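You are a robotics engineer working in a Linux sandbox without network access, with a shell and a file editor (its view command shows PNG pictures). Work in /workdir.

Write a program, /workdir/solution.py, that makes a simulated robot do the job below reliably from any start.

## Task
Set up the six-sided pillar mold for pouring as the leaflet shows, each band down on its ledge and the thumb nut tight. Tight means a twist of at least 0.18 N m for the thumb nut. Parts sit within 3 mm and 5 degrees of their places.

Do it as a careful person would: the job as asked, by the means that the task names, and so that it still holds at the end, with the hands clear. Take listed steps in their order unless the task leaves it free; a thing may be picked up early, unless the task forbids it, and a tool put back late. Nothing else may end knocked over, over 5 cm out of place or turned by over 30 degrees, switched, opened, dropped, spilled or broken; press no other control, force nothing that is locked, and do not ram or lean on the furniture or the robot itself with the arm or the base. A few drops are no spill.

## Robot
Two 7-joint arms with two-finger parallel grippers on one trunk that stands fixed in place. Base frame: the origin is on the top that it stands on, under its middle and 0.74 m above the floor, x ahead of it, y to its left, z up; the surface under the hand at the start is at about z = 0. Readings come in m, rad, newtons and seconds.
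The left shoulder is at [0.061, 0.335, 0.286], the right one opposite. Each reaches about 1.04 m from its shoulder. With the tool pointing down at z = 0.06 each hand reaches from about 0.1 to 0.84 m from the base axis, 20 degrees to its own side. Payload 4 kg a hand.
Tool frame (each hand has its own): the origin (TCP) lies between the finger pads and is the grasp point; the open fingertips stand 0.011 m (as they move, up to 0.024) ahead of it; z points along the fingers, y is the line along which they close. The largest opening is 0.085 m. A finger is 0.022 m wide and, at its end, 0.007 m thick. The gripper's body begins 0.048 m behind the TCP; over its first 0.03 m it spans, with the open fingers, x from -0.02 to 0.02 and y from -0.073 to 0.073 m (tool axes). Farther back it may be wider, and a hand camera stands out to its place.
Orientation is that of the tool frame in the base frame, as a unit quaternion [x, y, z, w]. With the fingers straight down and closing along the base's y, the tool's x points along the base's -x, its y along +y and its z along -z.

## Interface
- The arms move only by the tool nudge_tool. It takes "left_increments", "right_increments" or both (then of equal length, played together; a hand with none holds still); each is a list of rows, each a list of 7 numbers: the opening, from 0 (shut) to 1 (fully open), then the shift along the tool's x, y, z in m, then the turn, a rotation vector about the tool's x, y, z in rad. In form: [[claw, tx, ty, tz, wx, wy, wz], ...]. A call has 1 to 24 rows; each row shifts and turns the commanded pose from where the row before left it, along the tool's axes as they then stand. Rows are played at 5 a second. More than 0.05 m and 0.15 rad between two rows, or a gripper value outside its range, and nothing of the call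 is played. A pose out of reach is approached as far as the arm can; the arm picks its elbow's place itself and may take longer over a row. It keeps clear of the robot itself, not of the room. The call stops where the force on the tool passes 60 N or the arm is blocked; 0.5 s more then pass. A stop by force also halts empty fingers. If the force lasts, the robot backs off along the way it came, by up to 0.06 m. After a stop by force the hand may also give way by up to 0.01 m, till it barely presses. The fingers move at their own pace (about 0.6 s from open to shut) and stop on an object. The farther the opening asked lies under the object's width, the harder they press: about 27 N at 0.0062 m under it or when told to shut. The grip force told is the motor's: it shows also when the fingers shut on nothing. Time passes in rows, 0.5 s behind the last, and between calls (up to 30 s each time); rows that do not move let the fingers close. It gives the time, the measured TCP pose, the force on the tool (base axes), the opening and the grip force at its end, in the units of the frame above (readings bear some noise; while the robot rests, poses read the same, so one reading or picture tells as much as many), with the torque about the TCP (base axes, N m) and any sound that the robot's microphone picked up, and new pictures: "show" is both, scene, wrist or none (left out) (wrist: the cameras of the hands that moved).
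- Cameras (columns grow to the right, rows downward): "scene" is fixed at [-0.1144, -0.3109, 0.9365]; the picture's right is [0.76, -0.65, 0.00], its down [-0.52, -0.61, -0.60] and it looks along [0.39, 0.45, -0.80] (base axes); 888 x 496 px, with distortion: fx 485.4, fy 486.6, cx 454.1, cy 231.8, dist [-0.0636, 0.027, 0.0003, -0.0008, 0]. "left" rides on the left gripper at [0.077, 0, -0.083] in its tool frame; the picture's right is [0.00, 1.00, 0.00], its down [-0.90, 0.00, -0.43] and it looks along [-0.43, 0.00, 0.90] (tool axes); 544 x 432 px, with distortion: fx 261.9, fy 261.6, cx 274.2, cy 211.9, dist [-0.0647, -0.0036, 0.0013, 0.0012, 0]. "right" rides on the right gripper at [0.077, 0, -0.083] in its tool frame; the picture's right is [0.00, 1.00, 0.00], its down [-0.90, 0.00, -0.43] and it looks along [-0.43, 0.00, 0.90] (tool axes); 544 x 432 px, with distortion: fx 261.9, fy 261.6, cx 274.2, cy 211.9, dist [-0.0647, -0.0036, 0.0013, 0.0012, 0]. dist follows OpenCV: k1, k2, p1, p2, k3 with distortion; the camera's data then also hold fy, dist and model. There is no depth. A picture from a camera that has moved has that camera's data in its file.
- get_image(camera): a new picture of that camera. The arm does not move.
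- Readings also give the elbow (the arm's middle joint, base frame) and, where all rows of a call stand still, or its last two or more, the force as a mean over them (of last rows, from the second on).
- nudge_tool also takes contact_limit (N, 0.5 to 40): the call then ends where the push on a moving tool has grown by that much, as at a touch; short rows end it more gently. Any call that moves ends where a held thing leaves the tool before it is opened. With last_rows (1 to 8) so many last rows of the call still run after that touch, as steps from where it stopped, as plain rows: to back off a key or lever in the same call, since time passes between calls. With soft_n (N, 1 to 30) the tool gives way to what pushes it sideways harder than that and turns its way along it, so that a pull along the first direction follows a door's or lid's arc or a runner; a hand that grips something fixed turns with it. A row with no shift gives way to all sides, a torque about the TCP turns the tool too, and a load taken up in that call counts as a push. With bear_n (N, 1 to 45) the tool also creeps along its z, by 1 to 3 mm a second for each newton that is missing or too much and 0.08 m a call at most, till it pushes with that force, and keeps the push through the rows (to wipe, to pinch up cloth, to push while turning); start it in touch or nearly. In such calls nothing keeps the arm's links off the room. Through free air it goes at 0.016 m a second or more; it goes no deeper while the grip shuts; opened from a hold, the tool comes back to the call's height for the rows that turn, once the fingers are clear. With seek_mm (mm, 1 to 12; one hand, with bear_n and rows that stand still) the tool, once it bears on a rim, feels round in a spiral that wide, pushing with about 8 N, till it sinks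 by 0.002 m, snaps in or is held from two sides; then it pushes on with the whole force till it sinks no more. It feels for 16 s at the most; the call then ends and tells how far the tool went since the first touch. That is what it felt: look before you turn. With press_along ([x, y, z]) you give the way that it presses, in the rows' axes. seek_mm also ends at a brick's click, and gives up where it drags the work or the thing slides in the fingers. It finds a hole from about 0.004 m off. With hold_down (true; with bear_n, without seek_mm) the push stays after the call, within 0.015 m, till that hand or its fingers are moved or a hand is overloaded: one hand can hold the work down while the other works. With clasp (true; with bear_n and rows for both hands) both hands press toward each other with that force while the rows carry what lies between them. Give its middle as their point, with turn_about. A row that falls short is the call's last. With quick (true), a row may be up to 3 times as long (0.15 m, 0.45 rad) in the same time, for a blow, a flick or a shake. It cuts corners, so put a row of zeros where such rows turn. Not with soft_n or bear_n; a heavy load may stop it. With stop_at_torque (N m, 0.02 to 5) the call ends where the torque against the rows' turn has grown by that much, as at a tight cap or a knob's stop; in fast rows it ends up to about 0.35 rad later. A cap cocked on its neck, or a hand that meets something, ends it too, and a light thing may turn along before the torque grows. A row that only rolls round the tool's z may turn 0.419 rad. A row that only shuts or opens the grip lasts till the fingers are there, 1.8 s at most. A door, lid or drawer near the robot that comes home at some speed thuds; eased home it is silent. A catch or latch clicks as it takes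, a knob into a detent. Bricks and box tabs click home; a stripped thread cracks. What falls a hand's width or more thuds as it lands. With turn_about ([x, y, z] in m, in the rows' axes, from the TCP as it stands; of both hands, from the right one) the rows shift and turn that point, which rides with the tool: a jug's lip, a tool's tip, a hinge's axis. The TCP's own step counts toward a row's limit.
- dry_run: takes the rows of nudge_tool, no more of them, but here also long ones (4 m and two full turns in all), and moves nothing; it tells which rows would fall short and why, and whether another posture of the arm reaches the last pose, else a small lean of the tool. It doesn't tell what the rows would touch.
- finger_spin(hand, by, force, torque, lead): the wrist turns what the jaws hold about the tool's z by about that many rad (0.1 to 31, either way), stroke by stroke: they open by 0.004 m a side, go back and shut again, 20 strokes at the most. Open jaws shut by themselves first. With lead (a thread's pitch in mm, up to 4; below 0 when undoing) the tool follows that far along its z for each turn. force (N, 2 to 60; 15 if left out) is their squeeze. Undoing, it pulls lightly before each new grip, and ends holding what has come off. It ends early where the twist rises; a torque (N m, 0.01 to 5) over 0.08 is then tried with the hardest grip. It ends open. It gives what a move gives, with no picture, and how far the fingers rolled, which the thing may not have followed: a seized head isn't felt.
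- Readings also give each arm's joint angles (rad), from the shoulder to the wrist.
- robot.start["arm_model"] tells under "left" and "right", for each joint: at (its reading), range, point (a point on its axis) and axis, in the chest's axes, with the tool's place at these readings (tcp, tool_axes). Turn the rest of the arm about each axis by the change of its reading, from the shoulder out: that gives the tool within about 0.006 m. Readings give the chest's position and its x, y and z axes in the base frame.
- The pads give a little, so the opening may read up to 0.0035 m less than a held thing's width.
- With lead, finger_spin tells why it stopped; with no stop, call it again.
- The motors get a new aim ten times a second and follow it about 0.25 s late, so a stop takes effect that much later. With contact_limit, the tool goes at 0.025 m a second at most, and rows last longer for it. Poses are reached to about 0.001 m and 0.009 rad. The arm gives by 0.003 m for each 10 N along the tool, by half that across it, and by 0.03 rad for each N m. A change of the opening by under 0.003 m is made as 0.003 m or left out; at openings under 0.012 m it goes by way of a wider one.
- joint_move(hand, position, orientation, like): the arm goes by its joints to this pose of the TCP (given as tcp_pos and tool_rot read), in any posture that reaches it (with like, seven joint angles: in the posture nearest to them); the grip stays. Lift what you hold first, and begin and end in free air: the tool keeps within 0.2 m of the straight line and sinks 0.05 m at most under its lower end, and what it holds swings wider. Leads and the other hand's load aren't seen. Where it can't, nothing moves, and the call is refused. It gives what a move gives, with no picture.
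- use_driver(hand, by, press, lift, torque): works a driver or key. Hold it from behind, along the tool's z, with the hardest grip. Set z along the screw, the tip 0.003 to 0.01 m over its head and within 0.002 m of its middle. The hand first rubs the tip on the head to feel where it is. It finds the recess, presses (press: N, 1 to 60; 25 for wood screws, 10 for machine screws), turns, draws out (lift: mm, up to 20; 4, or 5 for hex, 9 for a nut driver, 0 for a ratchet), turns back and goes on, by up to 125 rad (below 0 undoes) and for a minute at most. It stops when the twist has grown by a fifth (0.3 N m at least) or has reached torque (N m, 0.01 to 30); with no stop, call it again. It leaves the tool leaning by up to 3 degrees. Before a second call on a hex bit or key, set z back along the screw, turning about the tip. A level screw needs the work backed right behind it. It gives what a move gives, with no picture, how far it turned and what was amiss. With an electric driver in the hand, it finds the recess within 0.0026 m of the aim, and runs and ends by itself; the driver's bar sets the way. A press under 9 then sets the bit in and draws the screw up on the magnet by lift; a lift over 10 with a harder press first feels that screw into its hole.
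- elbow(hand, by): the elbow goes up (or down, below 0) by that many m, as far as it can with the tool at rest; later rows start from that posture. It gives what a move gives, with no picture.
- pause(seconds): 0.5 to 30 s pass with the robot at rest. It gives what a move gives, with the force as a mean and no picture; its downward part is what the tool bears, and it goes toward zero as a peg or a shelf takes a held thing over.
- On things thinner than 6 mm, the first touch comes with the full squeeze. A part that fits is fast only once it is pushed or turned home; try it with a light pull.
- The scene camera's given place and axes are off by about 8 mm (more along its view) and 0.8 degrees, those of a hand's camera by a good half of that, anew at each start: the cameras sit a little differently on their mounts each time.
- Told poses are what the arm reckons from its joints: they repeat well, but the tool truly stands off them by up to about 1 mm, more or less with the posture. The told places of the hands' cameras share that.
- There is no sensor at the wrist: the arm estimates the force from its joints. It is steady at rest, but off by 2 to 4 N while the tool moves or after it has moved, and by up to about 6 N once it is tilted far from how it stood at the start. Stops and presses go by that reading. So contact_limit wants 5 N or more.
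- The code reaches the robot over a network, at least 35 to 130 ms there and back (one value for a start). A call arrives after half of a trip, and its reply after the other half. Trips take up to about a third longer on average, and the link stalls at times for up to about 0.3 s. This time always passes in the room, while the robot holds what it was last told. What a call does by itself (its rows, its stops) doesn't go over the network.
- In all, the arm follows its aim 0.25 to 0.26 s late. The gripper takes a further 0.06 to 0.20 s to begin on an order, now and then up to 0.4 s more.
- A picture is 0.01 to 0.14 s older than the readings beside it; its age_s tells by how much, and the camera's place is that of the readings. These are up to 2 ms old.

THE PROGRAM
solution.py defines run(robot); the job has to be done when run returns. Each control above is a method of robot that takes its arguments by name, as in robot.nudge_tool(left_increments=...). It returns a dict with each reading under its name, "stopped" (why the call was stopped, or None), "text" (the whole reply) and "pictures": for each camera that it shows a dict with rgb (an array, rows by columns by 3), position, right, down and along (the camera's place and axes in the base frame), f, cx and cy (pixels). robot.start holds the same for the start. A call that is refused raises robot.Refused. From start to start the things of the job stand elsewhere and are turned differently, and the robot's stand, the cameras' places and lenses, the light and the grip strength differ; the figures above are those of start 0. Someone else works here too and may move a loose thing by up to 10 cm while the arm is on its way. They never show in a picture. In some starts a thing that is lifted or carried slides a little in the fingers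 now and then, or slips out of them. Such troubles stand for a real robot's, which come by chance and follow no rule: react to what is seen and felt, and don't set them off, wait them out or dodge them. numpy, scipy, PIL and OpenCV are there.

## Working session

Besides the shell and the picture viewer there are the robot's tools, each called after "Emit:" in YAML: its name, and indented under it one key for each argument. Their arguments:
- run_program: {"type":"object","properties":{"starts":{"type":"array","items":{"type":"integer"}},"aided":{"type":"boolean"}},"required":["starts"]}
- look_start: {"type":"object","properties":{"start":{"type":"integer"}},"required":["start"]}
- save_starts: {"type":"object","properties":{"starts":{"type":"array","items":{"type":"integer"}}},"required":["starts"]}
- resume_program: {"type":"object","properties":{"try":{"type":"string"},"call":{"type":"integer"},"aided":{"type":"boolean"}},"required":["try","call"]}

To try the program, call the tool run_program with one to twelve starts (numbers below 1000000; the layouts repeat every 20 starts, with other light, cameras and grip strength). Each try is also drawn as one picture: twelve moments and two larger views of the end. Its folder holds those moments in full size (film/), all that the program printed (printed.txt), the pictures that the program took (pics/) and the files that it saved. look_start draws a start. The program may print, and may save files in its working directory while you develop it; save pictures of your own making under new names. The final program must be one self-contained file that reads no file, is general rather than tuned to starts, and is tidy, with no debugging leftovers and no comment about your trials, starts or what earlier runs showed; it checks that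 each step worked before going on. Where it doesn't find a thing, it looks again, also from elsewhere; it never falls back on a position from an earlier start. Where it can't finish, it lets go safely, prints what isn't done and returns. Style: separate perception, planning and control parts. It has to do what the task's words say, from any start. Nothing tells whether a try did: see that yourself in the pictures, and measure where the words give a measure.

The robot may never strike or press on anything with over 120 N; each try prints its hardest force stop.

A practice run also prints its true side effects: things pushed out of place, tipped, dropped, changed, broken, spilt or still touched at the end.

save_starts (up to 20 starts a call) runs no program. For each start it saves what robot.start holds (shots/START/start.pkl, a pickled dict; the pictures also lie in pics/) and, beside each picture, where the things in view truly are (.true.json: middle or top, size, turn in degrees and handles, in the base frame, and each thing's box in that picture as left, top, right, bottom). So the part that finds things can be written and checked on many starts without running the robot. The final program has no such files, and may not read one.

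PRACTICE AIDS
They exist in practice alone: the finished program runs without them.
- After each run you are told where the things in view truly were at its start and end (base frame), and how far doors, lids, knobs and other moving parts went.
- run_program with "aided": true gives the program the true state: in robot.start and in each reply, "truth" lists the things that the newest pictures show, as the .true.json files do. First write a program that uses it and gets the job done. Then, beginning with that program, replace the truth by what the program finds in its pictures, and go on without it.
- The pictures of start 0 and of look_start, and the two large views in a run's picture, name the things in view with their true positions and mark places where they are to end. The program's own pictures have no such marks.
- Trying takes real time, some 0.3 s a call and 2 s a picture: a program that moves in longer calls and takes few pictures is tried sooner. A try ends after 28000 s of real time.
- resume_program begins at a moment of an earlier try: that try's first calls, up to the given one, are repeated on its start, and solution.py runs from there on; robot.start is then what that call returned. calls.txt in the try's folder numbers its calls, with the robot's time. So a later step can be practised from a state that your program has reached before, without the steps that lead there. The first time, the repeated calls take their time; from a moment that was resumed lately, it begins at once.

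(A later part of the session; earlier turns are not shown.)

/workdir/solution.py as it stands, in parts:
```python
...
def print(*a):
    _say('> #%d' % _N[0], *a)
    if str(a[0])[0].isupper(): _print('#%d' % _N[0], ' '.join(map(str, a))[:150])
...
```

```bash
cd /workdir; cat src/50_control.py | tail -c +29001; cat src/35_scene.py
```

```text
def nearby(point, radius):
    return point[:2] - radius, point[:2] + radius


def within(point, area):
    return np.all((area[0] < point[:2]) & (point[:2] < area[1]))


def tries_for(kind):
    """How many places have to be tried for a kind: a half shows little from above."""
    return 16 if kind is HALF else 6


class Scene:
    """What is known of the table: the leaflet, the foot, the parts built into it and the loose ones."""

    TABLE = ((-0.08, -0.62), (0.96, 0.62))

    def __init__(self):
        self.mounts = {"left": Mount(), "right": Mount()}
        self.calibrated = False
        self.leaflet = self.foot = None
        self.foot_yaw = 0.0
        self.built = []     # their poses are in the foot's frame
        self.loose = []

    @property
    def mold(self):
        return [self.foot] + [Thing(part.kind, self.foot.T @ part.T) for part in self.built] if self.foot else []

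    @property
    def screens(self):
        return [self.leaflet] if self.leaflet else []

    @property
    def things(self):
        return self.screens + self.mold + self.loose

    @property
    def pin_tip(self):
        """In the foot's frame."""
        return apply(self.built[0].T, (0, 0, 0.128))

    def loose_of(self, kind):
        return [thing for thing in self.loose if thing.kind is kind]

    @contextmanager
    def supposing(self, gone, added):
        """For a while, some loose parts are taken to be gone and others to be there."""
        loose, self.loose = self.loose, [thing for thing in self.loose if thing not in gone] + added
        try:
            yield
        finally:
            self.loose = loose

    def others(self, thing):
        """Whatever is near enough to hide some of a thing."""
        return [other for other in self.things if other is not thing
                and (other is self.leaflet or norm(other.middle - thing.middle) < 0.17)]

    def fit(self, pictures, thing, span):
        """Fits a thing on the table to the pictures, moving it by up to span (mm). Returns its sightings."""
        others = self.others(thing)
        size = norm(np.ptp(thing.kind.solid.triangles, axis=(0, 1))[:2])
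        freedom = Freedom(thing, (span, span, 0, 0, 0, 10), shift(*thing.middle))
        step = max(1.0, span / 6)
        counts = (round(span / step),) * 2 + (0, 0, 0, 4)
        freedom.sweep(sight(pictures, thing, others), (step, step, 0, 0, 0, step * 2 * MM / size / DEG), counts)
        sightings = sight(pictures, thing, others)
        refine(sightings, [freedom])
        return sightings

    def likeness(self, pictures, thing):
        """How well the colour at a thing's place fits it, from 0 to 1."""
        others = self.others(thing)
        tints = [tint for tint in (picture.tint(thing, others) for picture in pictures) if tint is not None]
        if not tints:
            return 0.0
        leeway = 0.08 + 0.45 * norm(thing.kind.tints[0][:2])
        off = (np.median(tints, axis=0) - thing.kind.tints) / (leeway, leeway, 0.7)
        return 1 / (1 + (norm(off).min() / 1.3) ** 4)

    def weigh(self, pictures, thing, span):
        """Fits a thing, and tells how well its outline and its colour show: enough from 1 on."""
        sightings = self.fit(pictures, thing, span)
        return agreement(sightings) / thing.clarity * self.likeness([s.picture for s in sightings], thing)

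    def overlaps(self, thing):
        points = apply(thing.T, thing.kind.solid.sample(0.01)[0])
        return any(norm((other.middle - thing.middle)[:2]) < 0.026
                   or any(np.mean(block.distance(points) < -3 * MM) > 0.1 for block in other.blocks)
                   for other in self.others(thing))

    def best_of(self, pictures, kind, places, span=4.0, least=1.0):
        """The thing at the place where the pictures show it best, or None."""
        def rated(poses):
            things = [thing for thing in (Thing(kind, T) for T in poses) if not self.overlaps(thing)]
            return [(-self.weigh(pictures, thing, span) * (not self.overlaps(thing)), thing) for thing in things]

        options = sorted(rated(places), key=cost_of)
        options += rated(thing.T @ turn(yaw) for _, thing in options[:2] for yaw in kind.mistakes)
        return min(options + [(-least, None)], key=cost_of)[1]

    def find_leaflet(self, pictures):
        places = TopView(pictures, self.TABLE, 0.008).places_of_leaflet(3)
        self.leaflet = self.best_of(pictures, LEAFLET, places, 24)

    def forget_foot(self):
        if self.foot:
            self.foot_yaw, self.foot = yaw_of(self.foot.T), None

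    def find_foot(self, pictures):
        """Finds the foot anew; what is built into it keeps about the turn that it had."""
        self.forget_foot()
        for T in TopView(pictures, self.TABLE, 0.005, self.screens).places_of(FOOT, np.eye(4), 3):
            clearest = sorted(pictures, key=lambda picture: -Sighting(picture, Thing(FOOT, T)).weights.sum())
            for picture in clearest[:4]:
                self.foot = self.foot or self.best_of([picture], FOOT, [T], 12)
        if self.foot:
            self.foot.T = self.foot.T @ turn(SIXTH * round((self.foot_yaw - yaw_of(self.foot.T)) / SIXTH))

    def calibrate(self, pictures):
        """Finds how the cameras sit on the hands, from how the foot and the parts show in many pictures."""
        usable = []
        for picture in pictures:
            seen = Thing(FOOT, self.foot.T)
            sightings = sight([picture], seen, self.screens)
            Freedom(seen, np.ones(6)).sweep(sightings, (1.5, 1.5, 0, 0, 0, 2), (13, 13, 0, 0, 0, 1))
            if agreement(sightings) > FOOT.clarity:
                picture.T = shift(*self.foot.T[:3, 3] - seen.T[:3, 3]) @ picture.T
                usable.append(picture)
        self.adjust(usable, [self.foot], (3, 3, 2.5, 2))
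        self.adjust(usable, [self.foot])
        self.calibrated = True

    def adjust(self, pictures, things, radii=(2, 1.5, 1.5)):
        """Fits things, the cameras' mounts and the pictures' poses all together."""
        freedoms = [Freedom(thing, (20, 20, 0, 0, 0, 10)) for thing in things] + [wobble(p) for p in pictures]
        freedoms += [Freedom(mount, (4, 4, 6, 0.5, 0.5, 0.5), CAMERA_MOUNT, CAMERA_MOUNT)
                     for mount in self.mounts.values()]
        refine([s for thing in things for s in sight(pictures, thing, self.others(thing))], freedoms, radii)

    def find_standing(self, pictures, kinds):
        """Adds a loose part of each kind that stands upright on the table, the clearest kinds first."""
        view = TopView(pictures, self.TABLE, 0.002, self.screens)
        for kind in sorted(kinds, key=lambda kind: -kind.clarity):
            thing = self.best_of(pictures, kind, view.places_of(kind, np.eye(4), tries_for(kind)))
            self.loose += [thing] if thing else []

    def lean(self, pictures, thing):
        """Fits a part that may lean on something in any way. Returns its sightings."""
        others, random = self.others(thing), np.random.default_rng(0)
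        for width, scale in ((3.0, 1.0), (3.0, 0.8), (2.0, 0.6), (1.2, 0.3), (0.6, 0.15)):
            sightings = sight([picture.blurred(width) for picture in pictures], thing, others)
            for pivot in [*apply(thing.T, random.choice(thing.kind.solid.corners, 2)), thing.middle]:
                freedom = Freedom(thing, scale * np.array([4, 4, 4, 9, 9, 6]), shift(*pivot))
                freedom.climb(sightings, random.normal(size=(250, 6)) * random.uniform(0.1, 1, (250, 6)))
        if thing.kind.reversible and thing.T[2, 2] < 0:
            thing.T = thing.T @ pose(2 * thing.kind.solid.middle, (np.pi, 0, 0))
        sightings = sight(pictures, thing, others)
        refine(sightings, [Freedom(thing, (2, 2, 2, 3, 3, 3), shift(*thing.middle))])
        return sightings

    def places_of_fallen(self, pictures, kind, area):
        """Where a fallen part may have come to rest: on the table, on the foot, or on the mold's axis."""
        view = TopView(pictures, area, max(0.002, kind.solid.size / 45), self.screens)
        upright, *lying = kind.rests
        places = view.places_of(kind, upright, tries_for(kind))
        places += [T for rest in lying for T in view.places_of(kind, rest, 3)]
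        places += [T for prop in kind.props for T in view.places_of(kind, prop, 1)]
        if within(self.foot.middle, area):
            places += [T for height in (0.013, 0.028) for T in view.places_of(kind, shift(z=height), 2)]
            places += [self.foot.T @ shift(z=height) for height in np.arange(0.017, kind.entry + 0.003, 0.0125)]
        return places

    def find_fallen(self, pictures, kind, area):
        """What may be a part of this kind that stands, lies or leans in any way, the likeliest first."""
        pictures = [picture.without(self.things) for picture in pictures]

        def rated(T, leaning=False):
            thing = Thing(kind, T)
            sightings = self.lean(pictures, thing) if leaning else self.fit(pictures, thing, 4)
            likeness = self.likeness(pictures, thing)
            blur = 0.1 + np.mean([picture.unexplained(thing, self.others(thing)) for picture in pictures])
            return -evidence(sightings) * likeness / blur / (1 + 0.15 * leaning), thing, agreement(sightings) * likeness

        options = sorted(map(rated, self.places_of_fallen(pictures, kind, area)), key=cost_of)
        options += [rated(shift(*thing.middle) @ turn(np.pi) @ shift(*-thing.middle) @ thing.T)
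                    for _, thing, _ in options[:2]]
        options += [rated(thing.T, leaning=True) for _, thing, _ in sorted(options, key=cost_of)[:6]]
        options += [rated(thing.T @ turn(yaw), leaning=lean_of(thing.T) > DEG)
                    for _, thing, _ in sorted(options, key=cost_of)[:1] for yaw in kind.mistakes]
        found = []
        self.dbg = list({round(lean_of(t.T) / DEG / 12): '%d:%d/%.2f/%.2f' % (lean_of(t.T) / DEG, -a, c, np.mean([p.unexplained(t, self.others(t)) or 1 for p in pictures])) for a, t, c in sorted(options, key=cost_of)[:14][::-1]}.values())
        self.dbg.sort(key=lambda x: -int(x.split(':')[1].split('/')[0]))
        for _, thing, merit in sorted(options, key=cost_of):
            if merit > FAINT and all(norm(thing.middle - other.middle) > 0.05 for other in found):
                found.append(thing)
        return found

    def drop_strays(self, pictures, area):
        """Takes the loose parts in an area that no longer show at their places off the list."""
        self.loose = [thing for thing in self.loose
                      if not within(thing.middle, area) or self.still_there(pictures, thing, 1.0)]

    def track(self, pictures, thing):
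        """Updates the pose of a thing whose outline still shows at its place. Returns whether it does."""
        before = thing.T
        options = [(-1.15 * thing.clarity, before)]
        for yaw in (0.0, *thing.kind.mistakes):
            thing.T = before @ turn(yaw)
            merit = agreement(self.fit(pictures, thing, 6))
            options.append((-merit + 0.05 * bool(yaw), thing.T))
        thing.T = min(options, key=cost_of)[1]
        return thing.T is not before

    def still_there(self, pictures, thing, margin):
        """Whether a thing's outline shows at its place, by a margin over the least that would do."""
        before = thing.T
        merit = agreement(self.fit(pictures, thing, 3))
        thing.T = before
        return merit >= margin * thing.clarity

    def look_for(self, pictures, thing):
        """Updates the pose of a loose part that shows at its place, or clearly near it. Returns whether it does."""
        if not self.still_there(pictures, thing, 1.5):
            with self.supposing([thing], []):
                bare = [picture.without(self.things) for picture in pictures]
                view = TopView(bare, nearby(thing.middle, 0.16), 0.002, self.screens)
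                rest = shift(*-(thing.middle if quarter_turns(thing.T) else thing.T[:3, 3])[:2]) @ thing.T
                moved = self.best_of(bare, thing.kind, view.places_of(thing.kind, rest, tries_for(thing.kind)),
                                     least=1.25)
            if moved:
                thing.T = moved.T
                return True
        return self.track(pictures, thing)

    def check_round(self, picture, thing):
        """Follows the loose parts near a thing that are no longer where they were."""
        for other in self.loose:
            if other is not thing and norm(other.middle - thing.middle) < 0.25:
                if not self.still_there([picture], other, 1.0):
                    self.look_for([picture], other)

    def track_load(self, picture, load):
        """Updates how a part sits between the fingers, if it still shows there."""
        before, pivot = load.T, shift(z=fingertip(load.hold.width) - PAD_DEPTH)
        refine(sight([picture], load), [Freedom(load, (2, 0.5, 1, 0.7, 4, 1.5), pivot)])
        for _ in range(3):
            steady, merit = load.T, agreement(sight([picture], load))
            freedom = Freedom(load, np.ones(6), pivot)
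            freedom.sweep(sight([picture], load), (1, 0, 1.5, 0, 1.5, 0), (6, 0, 8, 0, 12, 0))
            freedom.sweep(sight([picture], load), (0.3, 0.3, 0.5, 0, 0.4, 0), (2, 2, 2, 0, 2, 0))
            refine(sight([picture], load), [Freedom(load, (4, 0.5, 6, 0.7, 6, 3), pivot)], (2.5,) * 3 + (1.5,) * 4)
            if agreement(sight([picture], load)) < merit + 0.045 + 0.005 * gap(steady, load.T)[1] / DEG:
                load.T = steady
                break
        if agreement(sight([picture], load)) < 0.8 * load.kind.clarity:
            load.T = before
        return load.T is not before

    def check_halves(self, pictures):
        """Whether the halves that were built in still show. If not, they and all later parts count no longer."""
        mold, count = self.mold, len(self.built)
        for part, thing in zip(list(self.built), mold[1:]):
            sightings = sight(pictures, thing, mold + self.loose) if part.kind is HALF else []
            if sum(s.weights.sum() for s in sightings) > 180 and agreement(sightings) < 0.8 * FAINT:
                self.built = [each for each in self.built if each.kind in (PIN, SEAL, HALF) and each is not part]
        return len(self.built) == count

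    def find_on_mold(self, pictures, kind, seat):
        """A part on the mold's axis, at its seat or above it, as the pictures show it best; or None."""
        others, best, best_merit = self.others(self.foot) + [self.foot], None, FAINT
        for rise in np.arange(0, kind.entry - kind.seat + 0.005, 0.008):
            part = Thing(kind, self.foot.T @ shift(z=rise) @ seat)
            freedom = Freedom(part, (1, 1, 5, 2, 2, 4), shift(*part.T[:3, 3]))
            freedom.sweep(sight(pictures, part, others), (0, 0, 1, 0, 0, 3), (0, 0, 4, 0, 0, 2))
            refine(sight(pictures, part, others), [freedom])
            merit = agreement(sight(pictures, part, others))
            if merit > best_merit:
                best, best_merit = part, merit
        return best
```

Emit:
run_program:
  starts: [310,311,312,313,314,315,316]

```text
start 310: the program ran to its end; ended at 1084 s after 497 calls; force stops 0; side effects: none; picture: runs/041_start310/film.png
truly, at the start (base frame, m): mold foot middle [0.19, -0.077, 0.015], turned -85.0 degrees; wick pin middle [0.436, 0.091, 0.064], turned 94.0 degrees; mold seal middle [0.181, 0.15, 0.012], turned 29.0 degrees; mold half middle [0.322, 0.216, 0.055], turned -110.0 degrees; mold half middle [0.208, 0.294, 0.055], turned 118.0 degrees; wide band middle [0.343, -0.415, 0.008], turned 113.0 degrees; narrow band middle [0.404, -0.233, 0.008], turned 44.0 degrees; centering cap middle [0.423, -0.069, 0.008], turned 110.0 degrees; thumb nut middle [0.305, 0.059, 0.01], turned -69.0 degrees; leaflet middle [0.607, -0.003, 0.133], turned -94.0 degrees
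truly, at the end (base frame, m): mold foot middle [0.19, -0.077, 0.015], turned -85.0 degrees; mold half middle [0.197, -0.064, 0.075], turned -27.0 degrees; mold half middle [0.184, -0.09, 0.075], turned 153.0 degrees; wide band middle [0.19, -0.077, 0.05], turned 33.0 degrees; narrow band middle [0.19, -0.077, 0.104], turned 33.0 degrees; centering cap middle [0.19, -0.077, 0.127], turned 33.0 degrees; thumb nut middle [0.19, -0.077, 0.145], turned -82.0 degrees
#206 Setback: the right hand was stopped: stopped in row 18 (right hand): the held thing left the tool; the commanded pose is now the measured one.
#208 Setback: the mold half is not in the hand.
#316 Setback: the right hand was stopped: stopped in row 12 (right hand): the held thing left the tool; the commanded pose is now the measured one.
#317 Setback: the wide band is not in the hand.
#489 Twist on the nut: 0.30 N m. 0.10750000000000001 [0.292 0.312 0.223 0.173 0.323 0.412 0.372]
#497 The mold is set up.

start 311: the program ran to its end; ended at 871 s after 421 calls; force stops 0; side effects: none; picture: runs/041_start311/film.png
truly, at the start (base frame, m): mold foot middle [0.537, -0.048, 0.015], turned -4.0 degrees; wick pin middle [0.713, 0.176, 0.064], turned -154.0 degrees; mold seal middle [0.807, 0.062, 0.012], turned -122.0 degrees; mold half middle [0.605, 0.228, 0.055], turned 34.0 degrees; mold half middle [0.542, 0.108, 0.055], turned 154.0 degrees; wide band middle [0.412, 0.274, 0.008], turned 81.0 degrees; narrow band middle [0.41, 0.106, 0.008], turned 18.0 degrees; centering cap middle [0.192, -0.039, 0.008], turned 67.0 degrees; thumb nut middle [0.137, 0.039, 0.01], turned -47.0 degrees; leaflet middle [0.621, -0.241, 0.133], turned 176.0 degrees
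truly, at the end (base frame, m): mold foot middle [0.537, -0.048, 0.015], turned -4.0 degrees; wick pin middle [0.537, -0.048, 0.078], turned -127.0 degrees; mold half middle [0.549, -0.056, 0.075], turned -125.0 degrees; mold half middle [0.526, -0.04, 0.075], turned 55.0 degrees; wide band middle [0.537, -0.048, 0.05], turned 115.0 degrees; narrow band middle [0.537, -0.048, 0.104], turned 55.0 degrees; centering cap middle [0.537, -0.048, 0.127], turned 115.0 degrees; thumb nut middle [0.537, -0.048, 0.145], turned -85.0 degrees; fall candle middle [0.282, -0.585, 0.084], turned -173.0 degrees; fall candle middle [0.424, -0.585, 0.084], turned -180.0 degrees; pillar candle middle [0.45, -0.79, 0.181], turned 50.0 degrees; fall candle middle [0.14, -0.577, 0.084], turned -176.0 degrees; fall candle middle [0.566, -0.587, 0.084], turned 174.0 degrees; pillar candle middle [0.56, -0.79, 0.196], turned 130.0 degrees; display riser middle [0.495, -0.79, 0.088], turned -180.0 degrees
#279 Setback: the right hand was stopped: stopped in row 6 (right hand): the held thing left the tool; the commanded pose is now the measured one.
#280 Setback: the narrow band is not in the hand.
#413 Twist on the nut: 0.36 N m. -0.033749999999999995 [0.464 0.404 0.244 0.324]
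#421 The mold is set up.

start 312: the program ran to its end; ended at 889 s after 437 calls; force stops 0; side effects: none; picture: runs/041_start312/film.png
truly, at the start (base frame, m): mold foot middle [0.315, 0.08, 0.015], turned 166.0 degrees; wick pin middle [0.138, 0.248, 0.064], turned -85.0 degrees; mold seal middle [0.392, 0.248, 0.012], turned -110.0 degrees; mold half middle [0.459, 0.07, 0.055], turned 115.0 degrees; mold half middle [0.307, 0.378, 0.055], turned -51.0 degrees; wide band middle [0.264, 0.281, 0.008], turned -13.0 degrees; narrow band middle [0.262, -0.183, 0.008], turned 153.0 degrees; centering cap middle [0.463, -0.156, 0.008], turned -105.0 degrees; thumb nut middle [0.295, -0.311, 0.01], turned 149.0 degrees; leaflet middle [0.617, 0.099, 0.133], turned -89.0 degrees
truly, at the end (base frame, m): mold foot middle [0.315, 0.08, 0.015], turned 166.0 degrees; mold half middle [0.305, 0.09, 0.075], turned 45.0 degrees; mold half middle [0.325, 0.07, 0.075], turned -135.0 degrees; wide band middle [0.314, 0.08, 0.05], turned -75.0 degrees; narrow band middle [0.315, 0.08, 0.104], turned 165.0 degrees; centering cap middle [0.315, 0.08, 0.127], turned -75.0 degrees; thumb nut middle [0.315, 0.08, 0.145], turned 25.0 degrees
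#373 Twist on the nut: 0.16 N m. 0.15750000000000003 [0.172 0.092 0.162 0.272 0.132 0.132 0.092]
#402 Twist on the nut: 0.14 N m. 0.1575 [ 0.062  0.013  0.262  0.132  0.142 -0.017  0.163]
#430 Twist on the nut: 0.23 N m. 0.13875 [0.281 0.211 0.351 0.181 0.111 0.161 0.331]
#437 The mold is set up.

start 313: the program ran to its end; ended at 798 s after 368 calls; force stops 0; side effects: none; picture: runs/041_start313/film.png
truly, at the start (base frame, m): mold foot middle [0.345, -0.025, 0.015], turned -13.0 degrees; wick pin middle [0.366, 0.098, 0.064], turned -164.0 degrees; mold seal middle [0.255, 0.104, 0.012], turned -140.0 degrees; mold half middle [0.19, 0.003, 0.055], turned 49.0 degrees; mold half middle [0.378, 0.349, 0.055], turned 124.0 degrees; wide band middle [0.187, -0.182, 0.008], turned 82.0 degrees; narrow band middle [0.412, -0.314, 0.008], turned -99.0 degrees; centering cap middle [0.318, -0.172, 0.008], turned -87.0 degrees; thumb nut middle [0.457, -0.221, 0.01], turned -8.0 degrees; leaflet middle [0.592, 0.042, 0.133], turned -88.0 degrees
truly, at the end (base frame, m): mold foot middle [0.345, -0.025, 0.015], turned -13.0 degrees; wick pin middle [0.345, -0.025, 0.078], turned -75.0 degrees; mold half middle [0.331, -0.029, 0.075], turned 106.0 degrees; mold half middle [0.359, -0.021, 0.075], turned -74.0 degrees; wide band middle [0.345, -0.025, 0.05], turned 106.0 degrees; narrow band middle [0.345, -0.025, 0.104], turned 166.0 degrees; centering cap middle [0.345, -0.025, 0.127], turned -74.0 degrees; thumb nut middle [0.345, -0.025, 0.145], turned -58.0 degrees
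#361 Twist on the nut: 0.43 N m. 0.05625000000000001 [0.444 0.384 0.404 0.474]
#368 The mold is set up.

start 314: the program ran to its end; ended at 778 s after 374 calls; force stops 0; side effects: none; picture: runs/041_start314/film.png
truly, at the start (base frame, m): mold foot middle [0.208, 0.196, 0.015], turned -92.0 degrees; wick pin middle [0.379, 0.213, 0.064], turned -118.0 degrees; mold seal middle [0.292, 0.487, 0.012], turned 95.0 degrees; mold half middle [0.425, 0.05, 0.055], turned -178.0 degrees; mold half middle [0.403, 0.329, 0.055], turned 0.0 degrees; wide band middle [0.3, 0.062, 0.008], turned -138.0 degrees; narrow band middle [0.223, -0.212, 0.008], turned -169.0 degrees; centering cap middle [0.365, -0.114, 0.008], turned -54.0 degrees; thumb nut middle [0.44, -0.21, 0.01], turned 9.0 degrees; leaflet middle [0.608, 0.221, 0.133], turned -96.0 degrees
truly, at the end (base frame, m): mold foot middle [0.208, 0.196, 0.015], turned -92.0 degrees; wick pin middle [0.208, 0.196, 0.078], turned 145.0 degrees; mold half middle [0.2, 0.184, 0.075], turned 147.0 degrees; mold half middle [0.215, 0.208, 0.075], turned -33.0 degrees; wide band middle [0.207, 0.196, 0.05], turned -93.0 degrees; narrow band middle [0.208, 0.196, 0.104], turned -93.0 degrees; centering cap middle [0.207, 0.196, 0.127], turned -33.0 degrees; thumb nut middle [0.208, 0.196, 0.145], turned 56.0 degrees
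#367 Twist on the nut: 0.33 N m. -0.07 [0.47 0.46 0.17 0.23]
#374 The mold is set up.

start 315: the program ran to its end; ended at 758 s after 363 calls; force stops 0; side effects: none; picture: runs/041_start315/film.png
truly, at the start (base frame, m): mold foot middle [0.317, 0.018, 0.015], turned -15.0 degrees; wick pin middle [0.376, 0.332, 0.064], turned -119.0 degrees; mold seal middle [0.316, 0.144, 0.012], turned 15.0 degrees; mold half middle [0.159, 0.05, 0.055], turned 71.0 degrees; mold half middle [0.241, 0.26, 0.055], turned 155.0 degrees; wide band middle [0.156, -0.127, 0.008], turned -26.0 degrees; narrow band middle [0.322, -0.293, 0.008], turned -159.0 degrees; centering cap middle [0.539, -0.23, 0.008], turned 118.0 degrees; thumb nut middle [0.345, -0.208, 0.01], turned 130.0 degrees; leaflet middle [0.527, 0.058, 0.133], turned -86.0 degrees
truly, at the end (base frame, m): mold foot middle [0.317, 0.018, 0.015], turned -15.0 degrees; mold half middle [0.303, 0.014, 0.075], turned 104.0 degrees; mold half middle [0.331, 0.021, 0.075], turned -76.0 degrees; wide band middle [0.317, 0.017, 0.05], turned 44.0 degrees; narrow band middle [0.317, 0.018, 0.104], turned -76.0 degrees; centering cap middle [0.317, 0.018, 0.127], turned -136.0 degrees; thumb nut middle [0.316, 0.017, 0.145], turned 72.0 degrees
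#356 Twist on the nut: 0.54 N m. -0.115 [0.535 0.705 0.405 0.525]
#363 The mold is set up.

start 316: the program ran to its end; ended at 935 s after 467 calls; force stops 0; side effects: none; picture: runs/041_start316/film.png
truly, at the start (base frame, m): mold foot middle [0.349, 0.003, 0.015], turned -89.0 degrees; wick pin middle [0.389, 0.187, 0.064], turned -72.0 degrees; mold seal middle [0.087, 0.106, 0.012], turned 6.0 degrees; mold half middle [0.262, 0.185, 0.055], turned -36.0 degrees; mold half middle [0.357, 0.337, 0.055], turned -92.0 degrees; wide band middle [0.175, -0.144, 0.008], turned -31.0 degrees; narrow band middle [0.138, -0.023, 0.008], turned -134.0 degrees; centering cap middle [0.278, -0.193, 0.008], turned 9.0 degrees; thumb nut middle [0.308, -0.34, 0.01], turned -154.0 degrees; leaflet middle [0.566, -0.082, 0.133], turned -97.0 degrees
truly, at the end (base frame, m): mold foot middle [0.349, 0.003, 0.015], turned -89.0 degrees; mold half middle [0.341, -0.009, 0.075], turned 150.0 degrees; mold half middle [0.356, 0.016, 0.075], turned -30.0 degrees; wide band middle [0.349, 0.004, 0.05], turned -30.0 degrees; narrow band middle [0.349, 0.004, 0.104], turned 150.0 degrees; centering cap middle [0.349, 0.003, 0.127], turned 90.0 degrees; thumb nut middle [0.349, 0.003, 0.145], turned -175.0 degrees
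#430 Twist on the nut: 0.21 N m. -0.065 [0.225 0.155 0.195 0.305 0.255 0.155 0.115]
#459 Twist on the nut: 0.24 N m. -0.03625 [0.036 0.156 0.266 0.296 0.176 0.146 0.306]
#467 The mold is set up.
```

```bash
cd /workdir; for s in 312 316 310 315; do echo == $s; grep -nE "spin|Twist|thumb nut|peak" runs/041_start$s/log.txt | cut -c1-260; done; ls runs/041_start312
```

```text
== 312
126:   #322 grasp ('left', 'thumb nut', 3, array([47., -0., -0.]), array([ 0.295, -0.312,  0.03 ]))
127:   #327 track thumb nut True [ 294.9 -311. ] 16.3 agr 0.74
128:   #329 track thumb nut True [ 294.5 -311.5] 17.8 agr 0.76
129:   #329 track thumb nut True [ 294.5 -311.5] 15.3 agr 0.82
132:   #341 load thumb nut True agr 0.68 open 0.0269 drift [0. 0. 0.] [0. 0. 0.]
133:   #343 load thumb nut True agr 0.76 open 0.0269 drift [ 0.5 -0.1 -0.6] [0.1 0.3 0.1]
136:   #347 load thumb nut True agr 0.77 open 0.0269 drift [ 0.7 -0.1 -0.8] [0.  0.5 0.1]
139:> #353 spin None 0.1672 0.0411
140:> #354 spin None 0.1659 0.0415
141:   #355 finger_spin stopped: the twist at the wrist rose to the torque asked for [-2.1  0.5  1.5]
142:> #355 spin the twist at the wrist rose to the torque asked for 0.1658 0.0411
145:> #373 Twist on the nut: 0.16 N m. 0.15750000000000003 [0.172 0.092 0.162 0.272 0.132 0.132 0.092]
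148:> #380 thumb nut: [-0.1 -0.2  0.6] mm, [-0.4  0.1  1.3] degrees
151:   #384 finger_spin stopped: the twist at the wrist rose to the torque asked for [-1.7  0.7  0.9]
152:> #384 spin the twist at the wrist rose to the torque asked for 0.1654 0.0415
155:> #402 Twist on the nut: 0.14 N m. 0.1575 [ 0.062  0.013  0.262  0.132  0.142 -0.017  0.163]
158:> #408 thumb nut: [-0.1 -0.   0.6] mm, [-0.1  0.4 -0.4] degrees
161:   #412 finger_spin stopped: the twist at the wrist rose to the torque asked for [-2.5  0.2 -0.4]
162:> #412 spin the twist at the wrist rose to the torque asked for 0.165 0.0415
165:> #430 Twist on the nut: 0.23 N m. 0.13875 [0.281 0.211 0.351 0.181 0.111 0.161 0.331]
168:> #436 thumb nut: [ 0.4 -0.5  0.7] mm, [-0.2 -0.6  0.1] degrees
170:peak MB 254 cpu 69.891964
== 316
78:   #221 track thumb nut False [ 308.5 -341.4] -11.2 agr 0.00
132:   #344 grasp ('right', 'thumb nut', 2, array([-11.,   8.,   0.]), array([ 0.311, -0.342,  0.03 ]))
133:   #347 track thumb nut True [ 308.4 -340.5] -8.1 agr 0.75
134:   #349 track thumb nut True [ 307.4 -340.7] -3.6 agr 0.77
135:   #349 track thumb nut True [ 307.6 -340.7] -7.5 agr 0.83
138:   #361 load thumb nut True agr 0.62 open 0.0281 drift [0. 0. 0.] [0. 0. 0.]
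139:   #363 load thumb nut True agr 0.63 open 0.0281 drift [-0.9  0.4  0.3] [-0.1 -1.   0.1]
143:   #378 found thumb nut 3 ['0:654/0.81/0.16', '179:341/0.57/0.16', '51:205/0.49/0.26', '90:79/0.30/0.22'] [(array([ 0.32, -0.18,  0.01]), 0)]
145:   #382 grasp ('left', 'thumb nut', 0, array([-60.,   0.,   0.]), array([ 0.32, -0.18,  0.03]))
146:   #385 track thumb nut True [ 319.9 -179.3] -1.6 agr 0.74
147:   #387 track thumb nut True [ 319.5 -178.9] -2.2 agr 0.79
148:   #387 track thumb nut True [ 319.5 -179. ] -4.7 agr 0.84
151:   #399 load thumb nut True agr 0.61 open 0.0275 drift [0. 0. 0.] [0. 0. 0.]
152:   #401 load thumb nut True agr 0.59 open 0.0275 drift [ 0.7  0.1 -0.7] [-0.2  0.9 -0.2]
155:   #404 load thumb nut True agr 0.58 open 0.0275 drift [ 0.8  0.1 -0.7] [-0.3  0.9 -0.3]
158:> #410 spin None 0.167 0.0413
159:> #411 spin None 0.1647 0.0413
160:   #412 finger_spin stopped: the twist at the wrist rose to the torque asked for [ 1.3 -0.6  0.7]
161:> #412 spin the twist at the wrist rose to the torque asked for 0.1634 0.0413
164:> #430 Twist on the nut: 0.21 N m. -0.065 [0.225 0.155 0.195 0.305 0.255 0.155 0.115]
167:> #437 thumb nut: [-0.3 -0.   0.8] mm, [0.4 0.1 0.8] degrees
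170:   #441 finger_spin stopped: the twist at the wrist rose to the torque asked for [-1.4 -1.3  1. ]
171:> #441 spin the twist at the wrist rose to the torque asked for 0.166 0.0416
174:> #459 Twist on the nut: 0.24 N m. -0.03625 [0.036 0.156 0.266 0.296 0.176 0.146 0.306]
177:> #465 thumb nut: [ 0.  -0.2  1. ] mm, [ 0.5 -0.3  2.4] degrees
179:peak MB 254 cpu 77.201608
== 310
169:   #443 grasp ('left', 'thumb nut', 4, array([-121.,    0.,   -0.]), array([0.304, 0.06 , 0.03 ]))
170:   #445 track thumb nut True [304.2  58.5] -1.8 agr 0.69
171:   #447 track thumb nut True [304.7  59.6] 0.7 agr 0.66
172:   #447 track thumb nut True [304.7  59.6] 4.1 agr 0.71
175:   #456 load thumb nut True agr 0.62 open 0.0272 drift [0. 0. 0.] [0. 0. 0.]
176:   #458 load thumb nut True agr 0.66 open 0.0272 drift [ 0.6  0.1 -0.6] [-0.   0.4 -0.1]
179:   #463 load thumb nut True agr 0.67 open 0.0272 drift [ 0.9  0.2 -0.9] [-0.2  0.4 -0. ]
182:> #469 spin None 0.1692 0.0412
183:> #470 spin None 0.1685 0.0412
184:   #471 finger_spin stopped: the twist at the wrist rose to the torque asked for [ 0.4 -1.2  1.5]
185:> #471 spin the twist at the wrist rose to the torque asked for 0.1686 0.0412
188:> #489 Twist on the nut: 0.30 N m. 0.10750000000000001 [0.292 0.312 0.223 0.173 0.323 0.412 0.372]
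191:> #496 thumb nut: [-0.   0.4  0.7] mm, [-0.  -0.1 -0.3] degrees
193:peak MB 258 cpu 183.436631
== 315
130:   #311 grasp ('left', 'thumb nut', 2, array([-17.,   0.,  -0.]), array([ 0.345, -0.209,  0.03 ]))
131:   #314 track thumb nut True [ 345.3 -208.3] -16.4 agr 0.76
132:   #316 track thumb nut True [ 344.7 -208.4] -14.5 agr 0.81
133:   #316 track thumb nut True [ 344.7 -208.4] -11.9 agr 0.86
136:   #328 load thumb nut True agr 0.69 open 0.0275 drift [0. 0. 0.] [0. 0. 0.]
137:   #330 load thumb nut True agr 0.79 open 0.0275 drift [ 0.4  0.  -0.5] [-0.   0.2 -0.1]
140:   #333 load thumb nut True agr 0.80 open 0.0275 drift [ 0.4  0.1 -0.6] [-0.2  0.2 -0.2]
143:> #339 spin None 0.1668 0.0413
144:> #340 spin None 0.1674 0.0413
145:   #341 finger_spin stopped: the twist at the wrist rose to the torque asked for [-0.4  0.9  0.2]
146:> #341 spin the twist at the wrist rose to the torque asked for 0.1677 0.0413
149:> #356 Twist on the nut: 0.54 N m. -0.115 [0.535 0.705 0.405 0.525]
152:> #362 thumb nut: [-0.   0.6  0.5] mm, [ 0.2  0.2 -0.3] degrees
154:peak MB 254 cpu 69.960788
calls.txt
film
film.png
log.txt
pics
printed.txt
shots.pkl
solution.py
```

```bash
cd /workdir; grep -h "Twist" runs/*/log.txt | cut -c1-150 | tail -n 70
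```

```text
> #383 Twist on the nut: 0.22 N m. 0.009999999999999997 [0.07 0.27 0.2  0.21 0.21 0.25 0.22 0.18]
> #405 Twist on the nut: 0.15 N m. 0.01 [ 0.06 -0.02 -0.01  0.13  0.17  0.24  0.07  0.15]
> #446 Twist on the nut: 0.07 N m. -0.02 [-0.05  0.12  0.22  0.2   0.25  0.14  0.    0.08]
> #486 Twist on the nut: 0.24 N m. -0.03166666666666667 [0.142 0.162 0.182 0.152 0.102 0.152 0.322 0.262]
> #398 Twist on the nut: 0.29 N m. 0.008333333333333333 [0.072 0.152 0.152 0.362 0.362]
> #368 Twist on the nut: 0.14 N m. 0.20833333333333334 [ 0.002  0.062 -0.088  0.172  0.112  0.192  0.152  0.062]
> #398 Twist on the nut: 0.27 N m. 0.15 [0.05 0.28 0.47]
> #399 Twist on the nut: 0.31 N m. 0.015000000000000001 [ 0.195 -0.015  0.295  0.345  0.305]
> #398 Twist on the nut: 0.18 N m. -0.008333333333333335 [0.138 0.148 0.208 0.188 0.148 0.278 0.118 0.148]
> #356 Twist on the nut: 0.26 N m. 0.10333333333333333 [0.007 0.177 0.277 0.327]
> #464 Twist on the nut: 0.33 N m. 0.20124999999999998 [0.509 0.299 0.219 0.039 0.499 0.579]
> #422 Twist on the nut: 0.06 N m. -0.026250000000000002 [ 0.096  0.086  0.096  0.106 -0.024 -0.004  0.126]
> #450 Twist on the nut: 0.27 N m. 0.020000000000000004 [0.26 0.08 0.37 0.27 0.34 0.22 0.16]
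> #637 Twist on the nut: 0.07 N m. 0.048749999999999995 [0.041 0.011 0.021 0.131 0.001 0.101 0.081]
> #429 Twist on the nut: 0.32 N m. 0.01875 [0.151 0.231 0.441 0.471]
> #483 Twist on the nut: 0.32 N m. -0.10250000000000001 [0.323 0.363 0.253 0.113 0.383 0.302 0.552]
> #374 Twist on the nut: 0.36 N m. -0.058750000000000004 [0.349 0.409 0.299 0.379]
> #406 Twist on the nut: 0.23 N m. 0.17625000000000002 [0.114 0.074 0.214 0.214 0.144 0.154 0.414]
> #660 Twist on the nut: 0.30 N m. -0.08375 [0.244 0.254 0.254 0.384 0.384]
> #478 Twist on the nut: 0.35 N m. 0.049999999999999996 [0.34 0.21 0.31 0.55]
> #489 Twist on the nut: 0.30 N m. 0.10750000000000001 [0.292 0.312 0.223 0.173 0.323 0.412 0.372]
> #413 Twist on the nut: 0.36 N m. -0.033749999999999995 [0.464 0.404 0.244 0.324]
> #373 Twist on the nut: 0.16 N m. 0.15750000000000003 [0.172 0.092 0.162 0.272 0.132 0.132 0.092]
> #402 Twist on the nut: 0.14 N m. 0.1575 [ 0.062  0.013  0.262  0.132  0.142 -0.017  0.163]
> #430 Twist on the nut: 0.23 N m. 0.13875 [0.281 0.211 0.351 0.181 0.111 0.161 0.331]
> #361 Twist on the nut: 0.43 N m. 0.05625000000000001 [0.444 0.384 0.404 0.474]
> #367 Twist on the nut: 0.33 N m. -0.07 [0.47 0.46 0.17 0.23]
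> #356 Twist on the nut: 0.54 N m. -0.115 [0.535 0.705 0.405 0.525]
> #430 Twist on the nut: 0.21 N m. -0.065 [0.225 0.155 0.195 0.305 0.255 0.155 0.115]
> #459 Twist on the nut: 0.24 N m. -0.03625 [0.036 0.156 0.266 0.296 0.176 0.146 0.306]
```

```bash
cd /workdir; sed -n '345,378p' runs/041_start312/calls.txt | cut -c1-220; ls dev; ls runs | tr '\n' ' '
```

```text
345 584.1 s nudge_tool
346 585.1 s nudge_tool
347 585.9 s nudge_tool
348 586.9 s nudge_tool
349 587.7 s nudge_tool
350 588.5 s nudge_tool
351 589.2 s nudge_tool
352 590.2 s nudge_tool
353 653.7 s finger_spin
354 725.4 s finger_spin
355 764.5 s finger_spin
356 765.5 s nudge_tool
357 766.5 s nudge_tool
358 767.5 s nudge_tool
359 768.5 s nudge_tool
360 769.5 s nudge_tool
361 770.5 s nudge_tool
362 771.4 s nudge_tool
363 772.4 s nudge_tool
364 773.4 s nudge_tool
365 774.8 s nudge_tool
366 775.8 s nudge_tool
367 776.8 s nudge_tool
368 777.8 s nudge_tool
369 779.0 s nudge_tool
370 780.0 s nudge_tool
371 781.1 s nudge_tool
372 782.1 s nudge_tool
373 783.1 s nudge_tool
374 784.7 s nudge_tool
375 785.9 s nudge_tool
376 787.5 s nudge_tool
377 788.7 s elbow
378 789.5 s nudge_tool
an2.py
cal1.py
cal_100.pkl
cal_101.pkl
cal_102.pkl
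cal_103.pkl
cal_104.pkl
cal_105.pkl
cal_106.pkl
cal_107.pkl
cal_108.pkl
cal_109.pkl
cal_110.pkl
cal_111.pkl
cal_112.pkl
cal_113.pkl
cal_114.pkl
cal_115.pkl
cal_116.pkl
cal_117.pkl
cal_118.pkl
cal_119.pkl
cfg.py
close.pkl
closeset.py
cmp.py
collect.py
collect2.py
crops.py
d1.txt
d2.txt
dims1.py
dims2.py
dims3.py
dims4.py
drops.py
ed.py
est.pkl
exp1.py
exp2.py
exp3.py
exp4.py
exp5.py
exp6.py
handchk.py
lib0.py
load.py
mast.py
nutcrops.py
o.png
o1.png
o2.png
old
resume.py
shapes0.py
sheet.py
show.py
sum.sh
sur.py
t1.py
t10.py
t11.py
t12.py
t13.py
t14.py
t15.py
t16.out
t16.py
t17.py
t18.out
t18.py
t19.py
t2.py
t20.py
t21.py
t22.out
t22.py
t23.py
t24.py
t25.out
t25.py
t26.py
t27.py
t28.py
t29.py
t3.py
t30.py
t31.py
t32.py
t33.py
t4.py
t5.py
t6.py
t7.py
t8.py
t9.py
tail.py
tr.py
vis0.py
x_start201
x_start202
z.py
002_start0 003_start5 004_start13 005_start13 006_start17 007_start2 008_start0 009_start2 010_start2 011_start2 012_start2 013_start2 014_start2 015_start2 016_start100 016_start101 016_start102 016_start103 016_start104 016_start105 016_start106 016_start107 016_start108 016_start109 017_start110 017_start111 017_start112 017_start113 017_start114 017_start115 017_start116 017_start117 017_start118 017_start119 018_start122 019_start122 019_start123 019_start124 020_start122 021_start120 021_start121 021_start125 021_start126 021_start127 021_start128 021_start129 021_start130 022_start121 023_start121 024_start129 025_start200 025_start201 025_start202 025_start203 026_start202 027_start202 028_start202 029_start202 030_start202 031_start202 032_start202 033_start204 033_start205 034_start206 034_start207 034_start208 034_start209 034_start210 034_start211 034_start212 034_start213 035_start214 035_start215 035_start216 035_start217 036_start218 036_start219 036_start220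 036_start221 036_start222 036_start223 036_start224 036_start225 037_start209 037_start224 037_start300 037_start301 037_start302 037_start303 037_start304 037_start305 037_start306 037_start307 037_start308 037_start309 038_start303 039_start303 040_start301 041_start310 041_start311 041_start312 041_start313 041_start314 041_start315 041_start316 
```

```bash
cd /workdir; f=$(ls shots/*/pics/*right.true.json | head -1); head -c 900 $f; echo; cat dev/exp6.py | head -60
```

```text
{"time_s": 0.0, "things": [{"name": "mold foot", "centre": [0.355, 0.058, 0.015], "size": [0.143, 0.124, 0.03], "yaw": -83.0, "tilt": 0, "foot_top_z": [0.0, 0.03], "box": [264, 79, 380, 187]}, {"name": "wick pin", "centre": [0.26, 0.389, 0.064], "size": [0.055, 0.047, 0.128], "yaw": -117.0, "tilt": 0, "foot_top_z": [0.0, 0.128], "box": [550, 46, 583, 97]}, {"name": "mold seal", "centre": [0.364, 0.416, 0.012], "size": [0.055, 0.047, 0.024], "yaw": -113.0, "tilt": 0, "foot_top_z": [0.0, 0.024], "box": [547, 128, 590, 171]}, {"name": "mold half", "centre": [0.145, 0.212, 0.055], "size": [0.066, 0.028, 0.11], "yaw": -168.0, "tilt": 0, "foot_top_z": [0.0, 0.11], "box": [463, -39, 504, -20]}, {"name": "mold half", "centre": [0.332, 0.236, 0.055], "size": [0.066, 0.028, 0.11], "yaw": 65.0, "tilt": 0, "foot_top_z": [0.0, 0.11], "box": [436, 103, 546, 161]}, {"name": "wide band", "centre": [0.16
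def run(robot):
    b=Bot(robot); h='left'; o='right'
    def look(tag):
        r=robot.get_image(camera=o)
        print('   ',tag,'T',b.last[h+'_torque'][2],'q7',b.last[h+'_joint angles'][6],'F',b.last[h+'_force'],[(x['name'][-4:],x['yaw']) for x in r['truth'] if x['name'] in ('mold foot','thumb nut','centering cap')],[l for l in b.last['text'].split('\n') if not l.startswith(('left','right','chest','time'))])
    look('start')
    b.last=robot.nudge_tool(left_increments=[[0,0,0,0,0,0,0]]*3); look('grip')
    for i in range(12):
        b.last=robot.nudge_tool(left_increments=[[0,0,0,0,0,0,0.05]]*3+[[0,0,0,0,0,0,0]]*2); look(i)
    b.last=robot.nudge_tool(left_increments=[[0.6,0,0,0,0,0,0]]*3); look('open')
```

```bash
cd /workdir; cat > dev/exp7.py <<'E'
import numpy as np
def run(robot):
    h='left'; out=[]
    def go(op,wz=0.0,n=2,still=0,**o):
        return robot.nudge_tool(**{h+'_increments':[[op/0.085,0,0,0,0,0,wz/n]]*n+[[op/0.085,0,0,0,0,0,0]]*still},**o)
    def yaws():
        r=robot.get_image(camera=h)
        return [(x['name'][-4:],x['yaw']) for x in r.get('truth',[]) if x['name'] in ('mold foot','thumb nut','centering cap')]
    def series(tag,op,wz,k,look=False,**o):
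        ts=[];ys=[]
        for i in range(k):
            r=go(op,wz,**o); ts.append(r[h+'_torque'][2])
            if look and i%look==look-1: ys.append(yaws())
        print(tag,'mean %.3f'%np.mean(ts),ts,'q7',r[h+'_joint angles'][6],'F',r[h+'_force'],'ff',r[h+'_finger_force'],r[h+'_opening'],[ [b for a,b in y] for y in ys])
    print(yaws())
    W=0.0436
    go(W)
    series('rest',W,0,6)
    print('pause',[robot.pause(seconds=1)[h+'_torque'][2] for _ in range(4)])
    series('free-',W,-0.12,10)
    series('rest',W,0,4)
    series('free+',W,0.12,10)
    series('rest',W,0,4)
    series('free-',W,-0.12,10)
    series('free+ small',W,0.02,10)
    series('free- small',W,-0.02,10)
    go(0.0)
    series('grip rest',0,0,3,look=3)
    series('grip+',0,0.05,12,look=2)
    series('grip rest',0,0,4,look=4)
    series('grip+ bear',0,0.12,8,look=2,bear_n=7)
    go(W)
    series('rest',W,0,4,look=4)
E
cp dev/exp7.py solution.py
```

```text
(no output)
```

Emit:
resume_program:
  try: "041_start312"
  call: 355
  aided: true

```text
start 312: the program ran to its end; ended at 870 s after 116 calls; force stops 0; side effects: none; picture: runs/042_start312/film.png
truly, at the start (base frame, m): mold foot middle [0.315, 0.08, 0.015], turned 166.0 degrees; wick pin middle [0.138, 0.248, 0.064], turned -85.0 degrees; mold seal middle [0.392, 0.248, 0.012], turned -110.0 degrees; mold half middle [0.459, 0.07, 0.055], turned 115.0 degrees; mold half middle [0.307, 0.378, 0.055], turned -51.0 degrees; wide band middle [0.264, 0.281, 0.008], turned -13.0 degrees; narrow band middle [0.262, -0.183, 0.008], turned 153.0 degrees; centering cap middle [0.463, -0.156, 0.008], turned -105.0 degrees; thumb nut middle [0.295, -0.311, 0.01], turned 149.0 degrees; leaflet middle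 [0.617, 0.099, 0.133], turned -89.0 degrees
truly, at the end (base frame, m): mold foot middle [0.315, 0.08, 0.015], turned 166.0 degrees; wick pin middle [0.315, 0.08, 0.078], turned -77.0 degrees; mold half middle [0.305, 0.09, 0.075], turned 45.0 degrees; mold half middle [0.325, 0.07, 0.075], turned -135.0 degrees; wide band middle [0.314, 0.08, 0.05], turned -75.0 degrees; narrow band middle [0.315, 0.08, 0.104], turned 165.0 degrees; centering cap middle [0.315, 0.08, 0.127], turned -75.0 degrees; thumb nut middle [0.315, 0.08, 0.145], turned 26.0 degrees; leaflet middle [0.617, 0.099, 0.133], turned -89.0 degrees
[('foot', 166.0), (' cap', -72.0), (' nut', 34.0)]
rest mean 0.097 [0.11, 0.1, 0.09, 0.09, 0.09, 0.1] q7 1.948 F [-2.0, 0.6, 1.4] ff 0.0 0.0445 []
pause [0.11, 0.1, 0.08, 0.09]
free- mean 0.137 [0.17, 0.16, 0.15, 0.08, 0.04, 0.11, 0.18, 0.2, 0.13, 0.15] q7 0.995 F [-2.2, -0.3, 1.1] ff 0.0 0.0445 []
rest mean 0.158 [0.16, 0.16, 0.16, 0.15] q7 0.995 F [-2.2, -0.4, 1.0] ff 0.0 0.0445 []
free+ mean 0.167 [0.07, 0.08, 0.23, 0.23, 0.23, 0.25, 0.21, 0.15, 0.12, 0.1] q7 1.957 F [-0.4, -0.6, 1.5] ff 0.0 0.0445 []
rest mean 0.100 [0.1, 0.1, 0.1, 0.1] q7 1.957 F [-0.4, -0.5, 1.5] ff 0.0 0.0445 []
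free- mean 0.103 [-0.01, 0.08, 0.04, 0.06, 0.12, 0.1, 0.12, 0.18, 0.22, 0.12] q7 0.998 F [-1.9, -0.3, -0.2] ff 0.1 0.0445 []
free+ small mean 0.112 [0.1, 0.08, 0.08, 0.08, 0.12, 0.17, 0.14, 0.11, 0.14, 0.1] q7 1.157 F [-0.7, 0.7, 0.6] ff 0.1 0.0445 []
free- small mean 0.089 [0.1, 0.13, 0.1, 0.08, 0.08, 0.03, 0.08, 0.1, 0.1, 0.09] q7 0.997 F [-1.8, 0.5, -0.5] ff 0.2 0.0445 []
grip rest mean 0.070 [0.07, 0.07, 0.07] q7 0.997 F [-1.5, 0.3, -0.1] ff 21.2 0.0275 [[166.0, -72.0, 35.0]]
grip+ mean 0.327 [0.15, 0.13, 0.25, 0.38, 0.36, 0.5, 0.37, 0.42, 0.35, 0.32, 0.34, 0.36] q7 1.477 F [0.0, -0.8, 0.7] ff 21.8 0.0275 [[166.0, -75.0, 32.0], [166.0, -75.0, 31.0], [166.0, -75.0, 29.0], [166.0, -75.0, 29.0], [166.0, -75.0, 28.0], [166.0, -75.0, 28.0]]
grip rest mean 0.268 [0.28, 0.27, 0.26, 0.26] q7 1.48 F [0.1, -1.0, -0.2] ff 21.7 0.0275 [[166.0, -75.0, 28.0]]
grip+ bear mean 0.326 [0.2, 0.48, 0.33, 0.29, 0.25, 0.33, 0.38, 0.35] q7 2.227 F [-1.4, -2.5, 4.2] ff 21.0 0.0279 [[166.0, -75.0, 27.0], [166.0, -75.0, 27.0], [166.0, -75.0, 27.0], [166.0, -75.0, 26.0]]
rest mean 0.098 [0.09, 0.1, 0.1, 0.1] q7 2.227 F [-1.0, -0.3, 0.6] ff 0.0 0.0435 [[166.0, -75.0, 26.0]]
```

```bash
cd /workdir; grep -h "grip 0.0000 -> 0.02[678]" runs/0[234]*/log.txt | awk '{print $NF}' | sort -n | tr '\n' ' '; cat > dev/exp7.py <<'E'
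import numpy as np
def run(robot):
    h='left'; out=[]
    def go(op,wz=0.0,n=2,still=0,**o):
        return robot.nudge_tool(**{h+'_increments':[[op/0.085,0,0,0,0,0,wz/n]]*n+[[op/0.085,0,0,0,0,0,0]]*still},**o)
    def yaws():
        r=robot.get_image(camera=h)
        return [x['yaw'] for x in r.get('truth',[]) if x['name'] in ('mold foot','thumb nut','centering cap')]
    print(yaws())
    W=0.036
    go(W); go(W,-0.3,3)
    for o in [dict(bear_n=7)]*5+[{}]*5+[dict(bear_n=4)]*3:
        z=go(0.0)[h+'_tcp_pos'][2]
        a=go(0.0,0.3,3,**o)
        b=go(W,0,1)
        c=go(W,0,1)
        d=go(W,-0.3,3)
        print(o,'T',a[h+'_torque'][2],b[h+'_torque'][2],c[h+'_torque'][2],'diff %.2f'%(a[h+'_torque'][2]-b[h+'_torque'][2]),'F',a[h+'_force'],b[h+'_force'],'z',z,a[h+'_tcp_pos'][2],d[h+'_tcp_pos'][2],a[h+'_finger_force'],yaws())
E
cp dev/exp7.py solution.py
```

```text
20.5 20.6 20.8 21.4 21.8 21.8 22.3 23.4 23.8 24.1 24.2 26.9 26.9 27.7 27.7 28.7 28.7 31.6 31.9 33.4 33.6 33.8 33.9 34.3 37.5 37.8 39.4 40.4 
```

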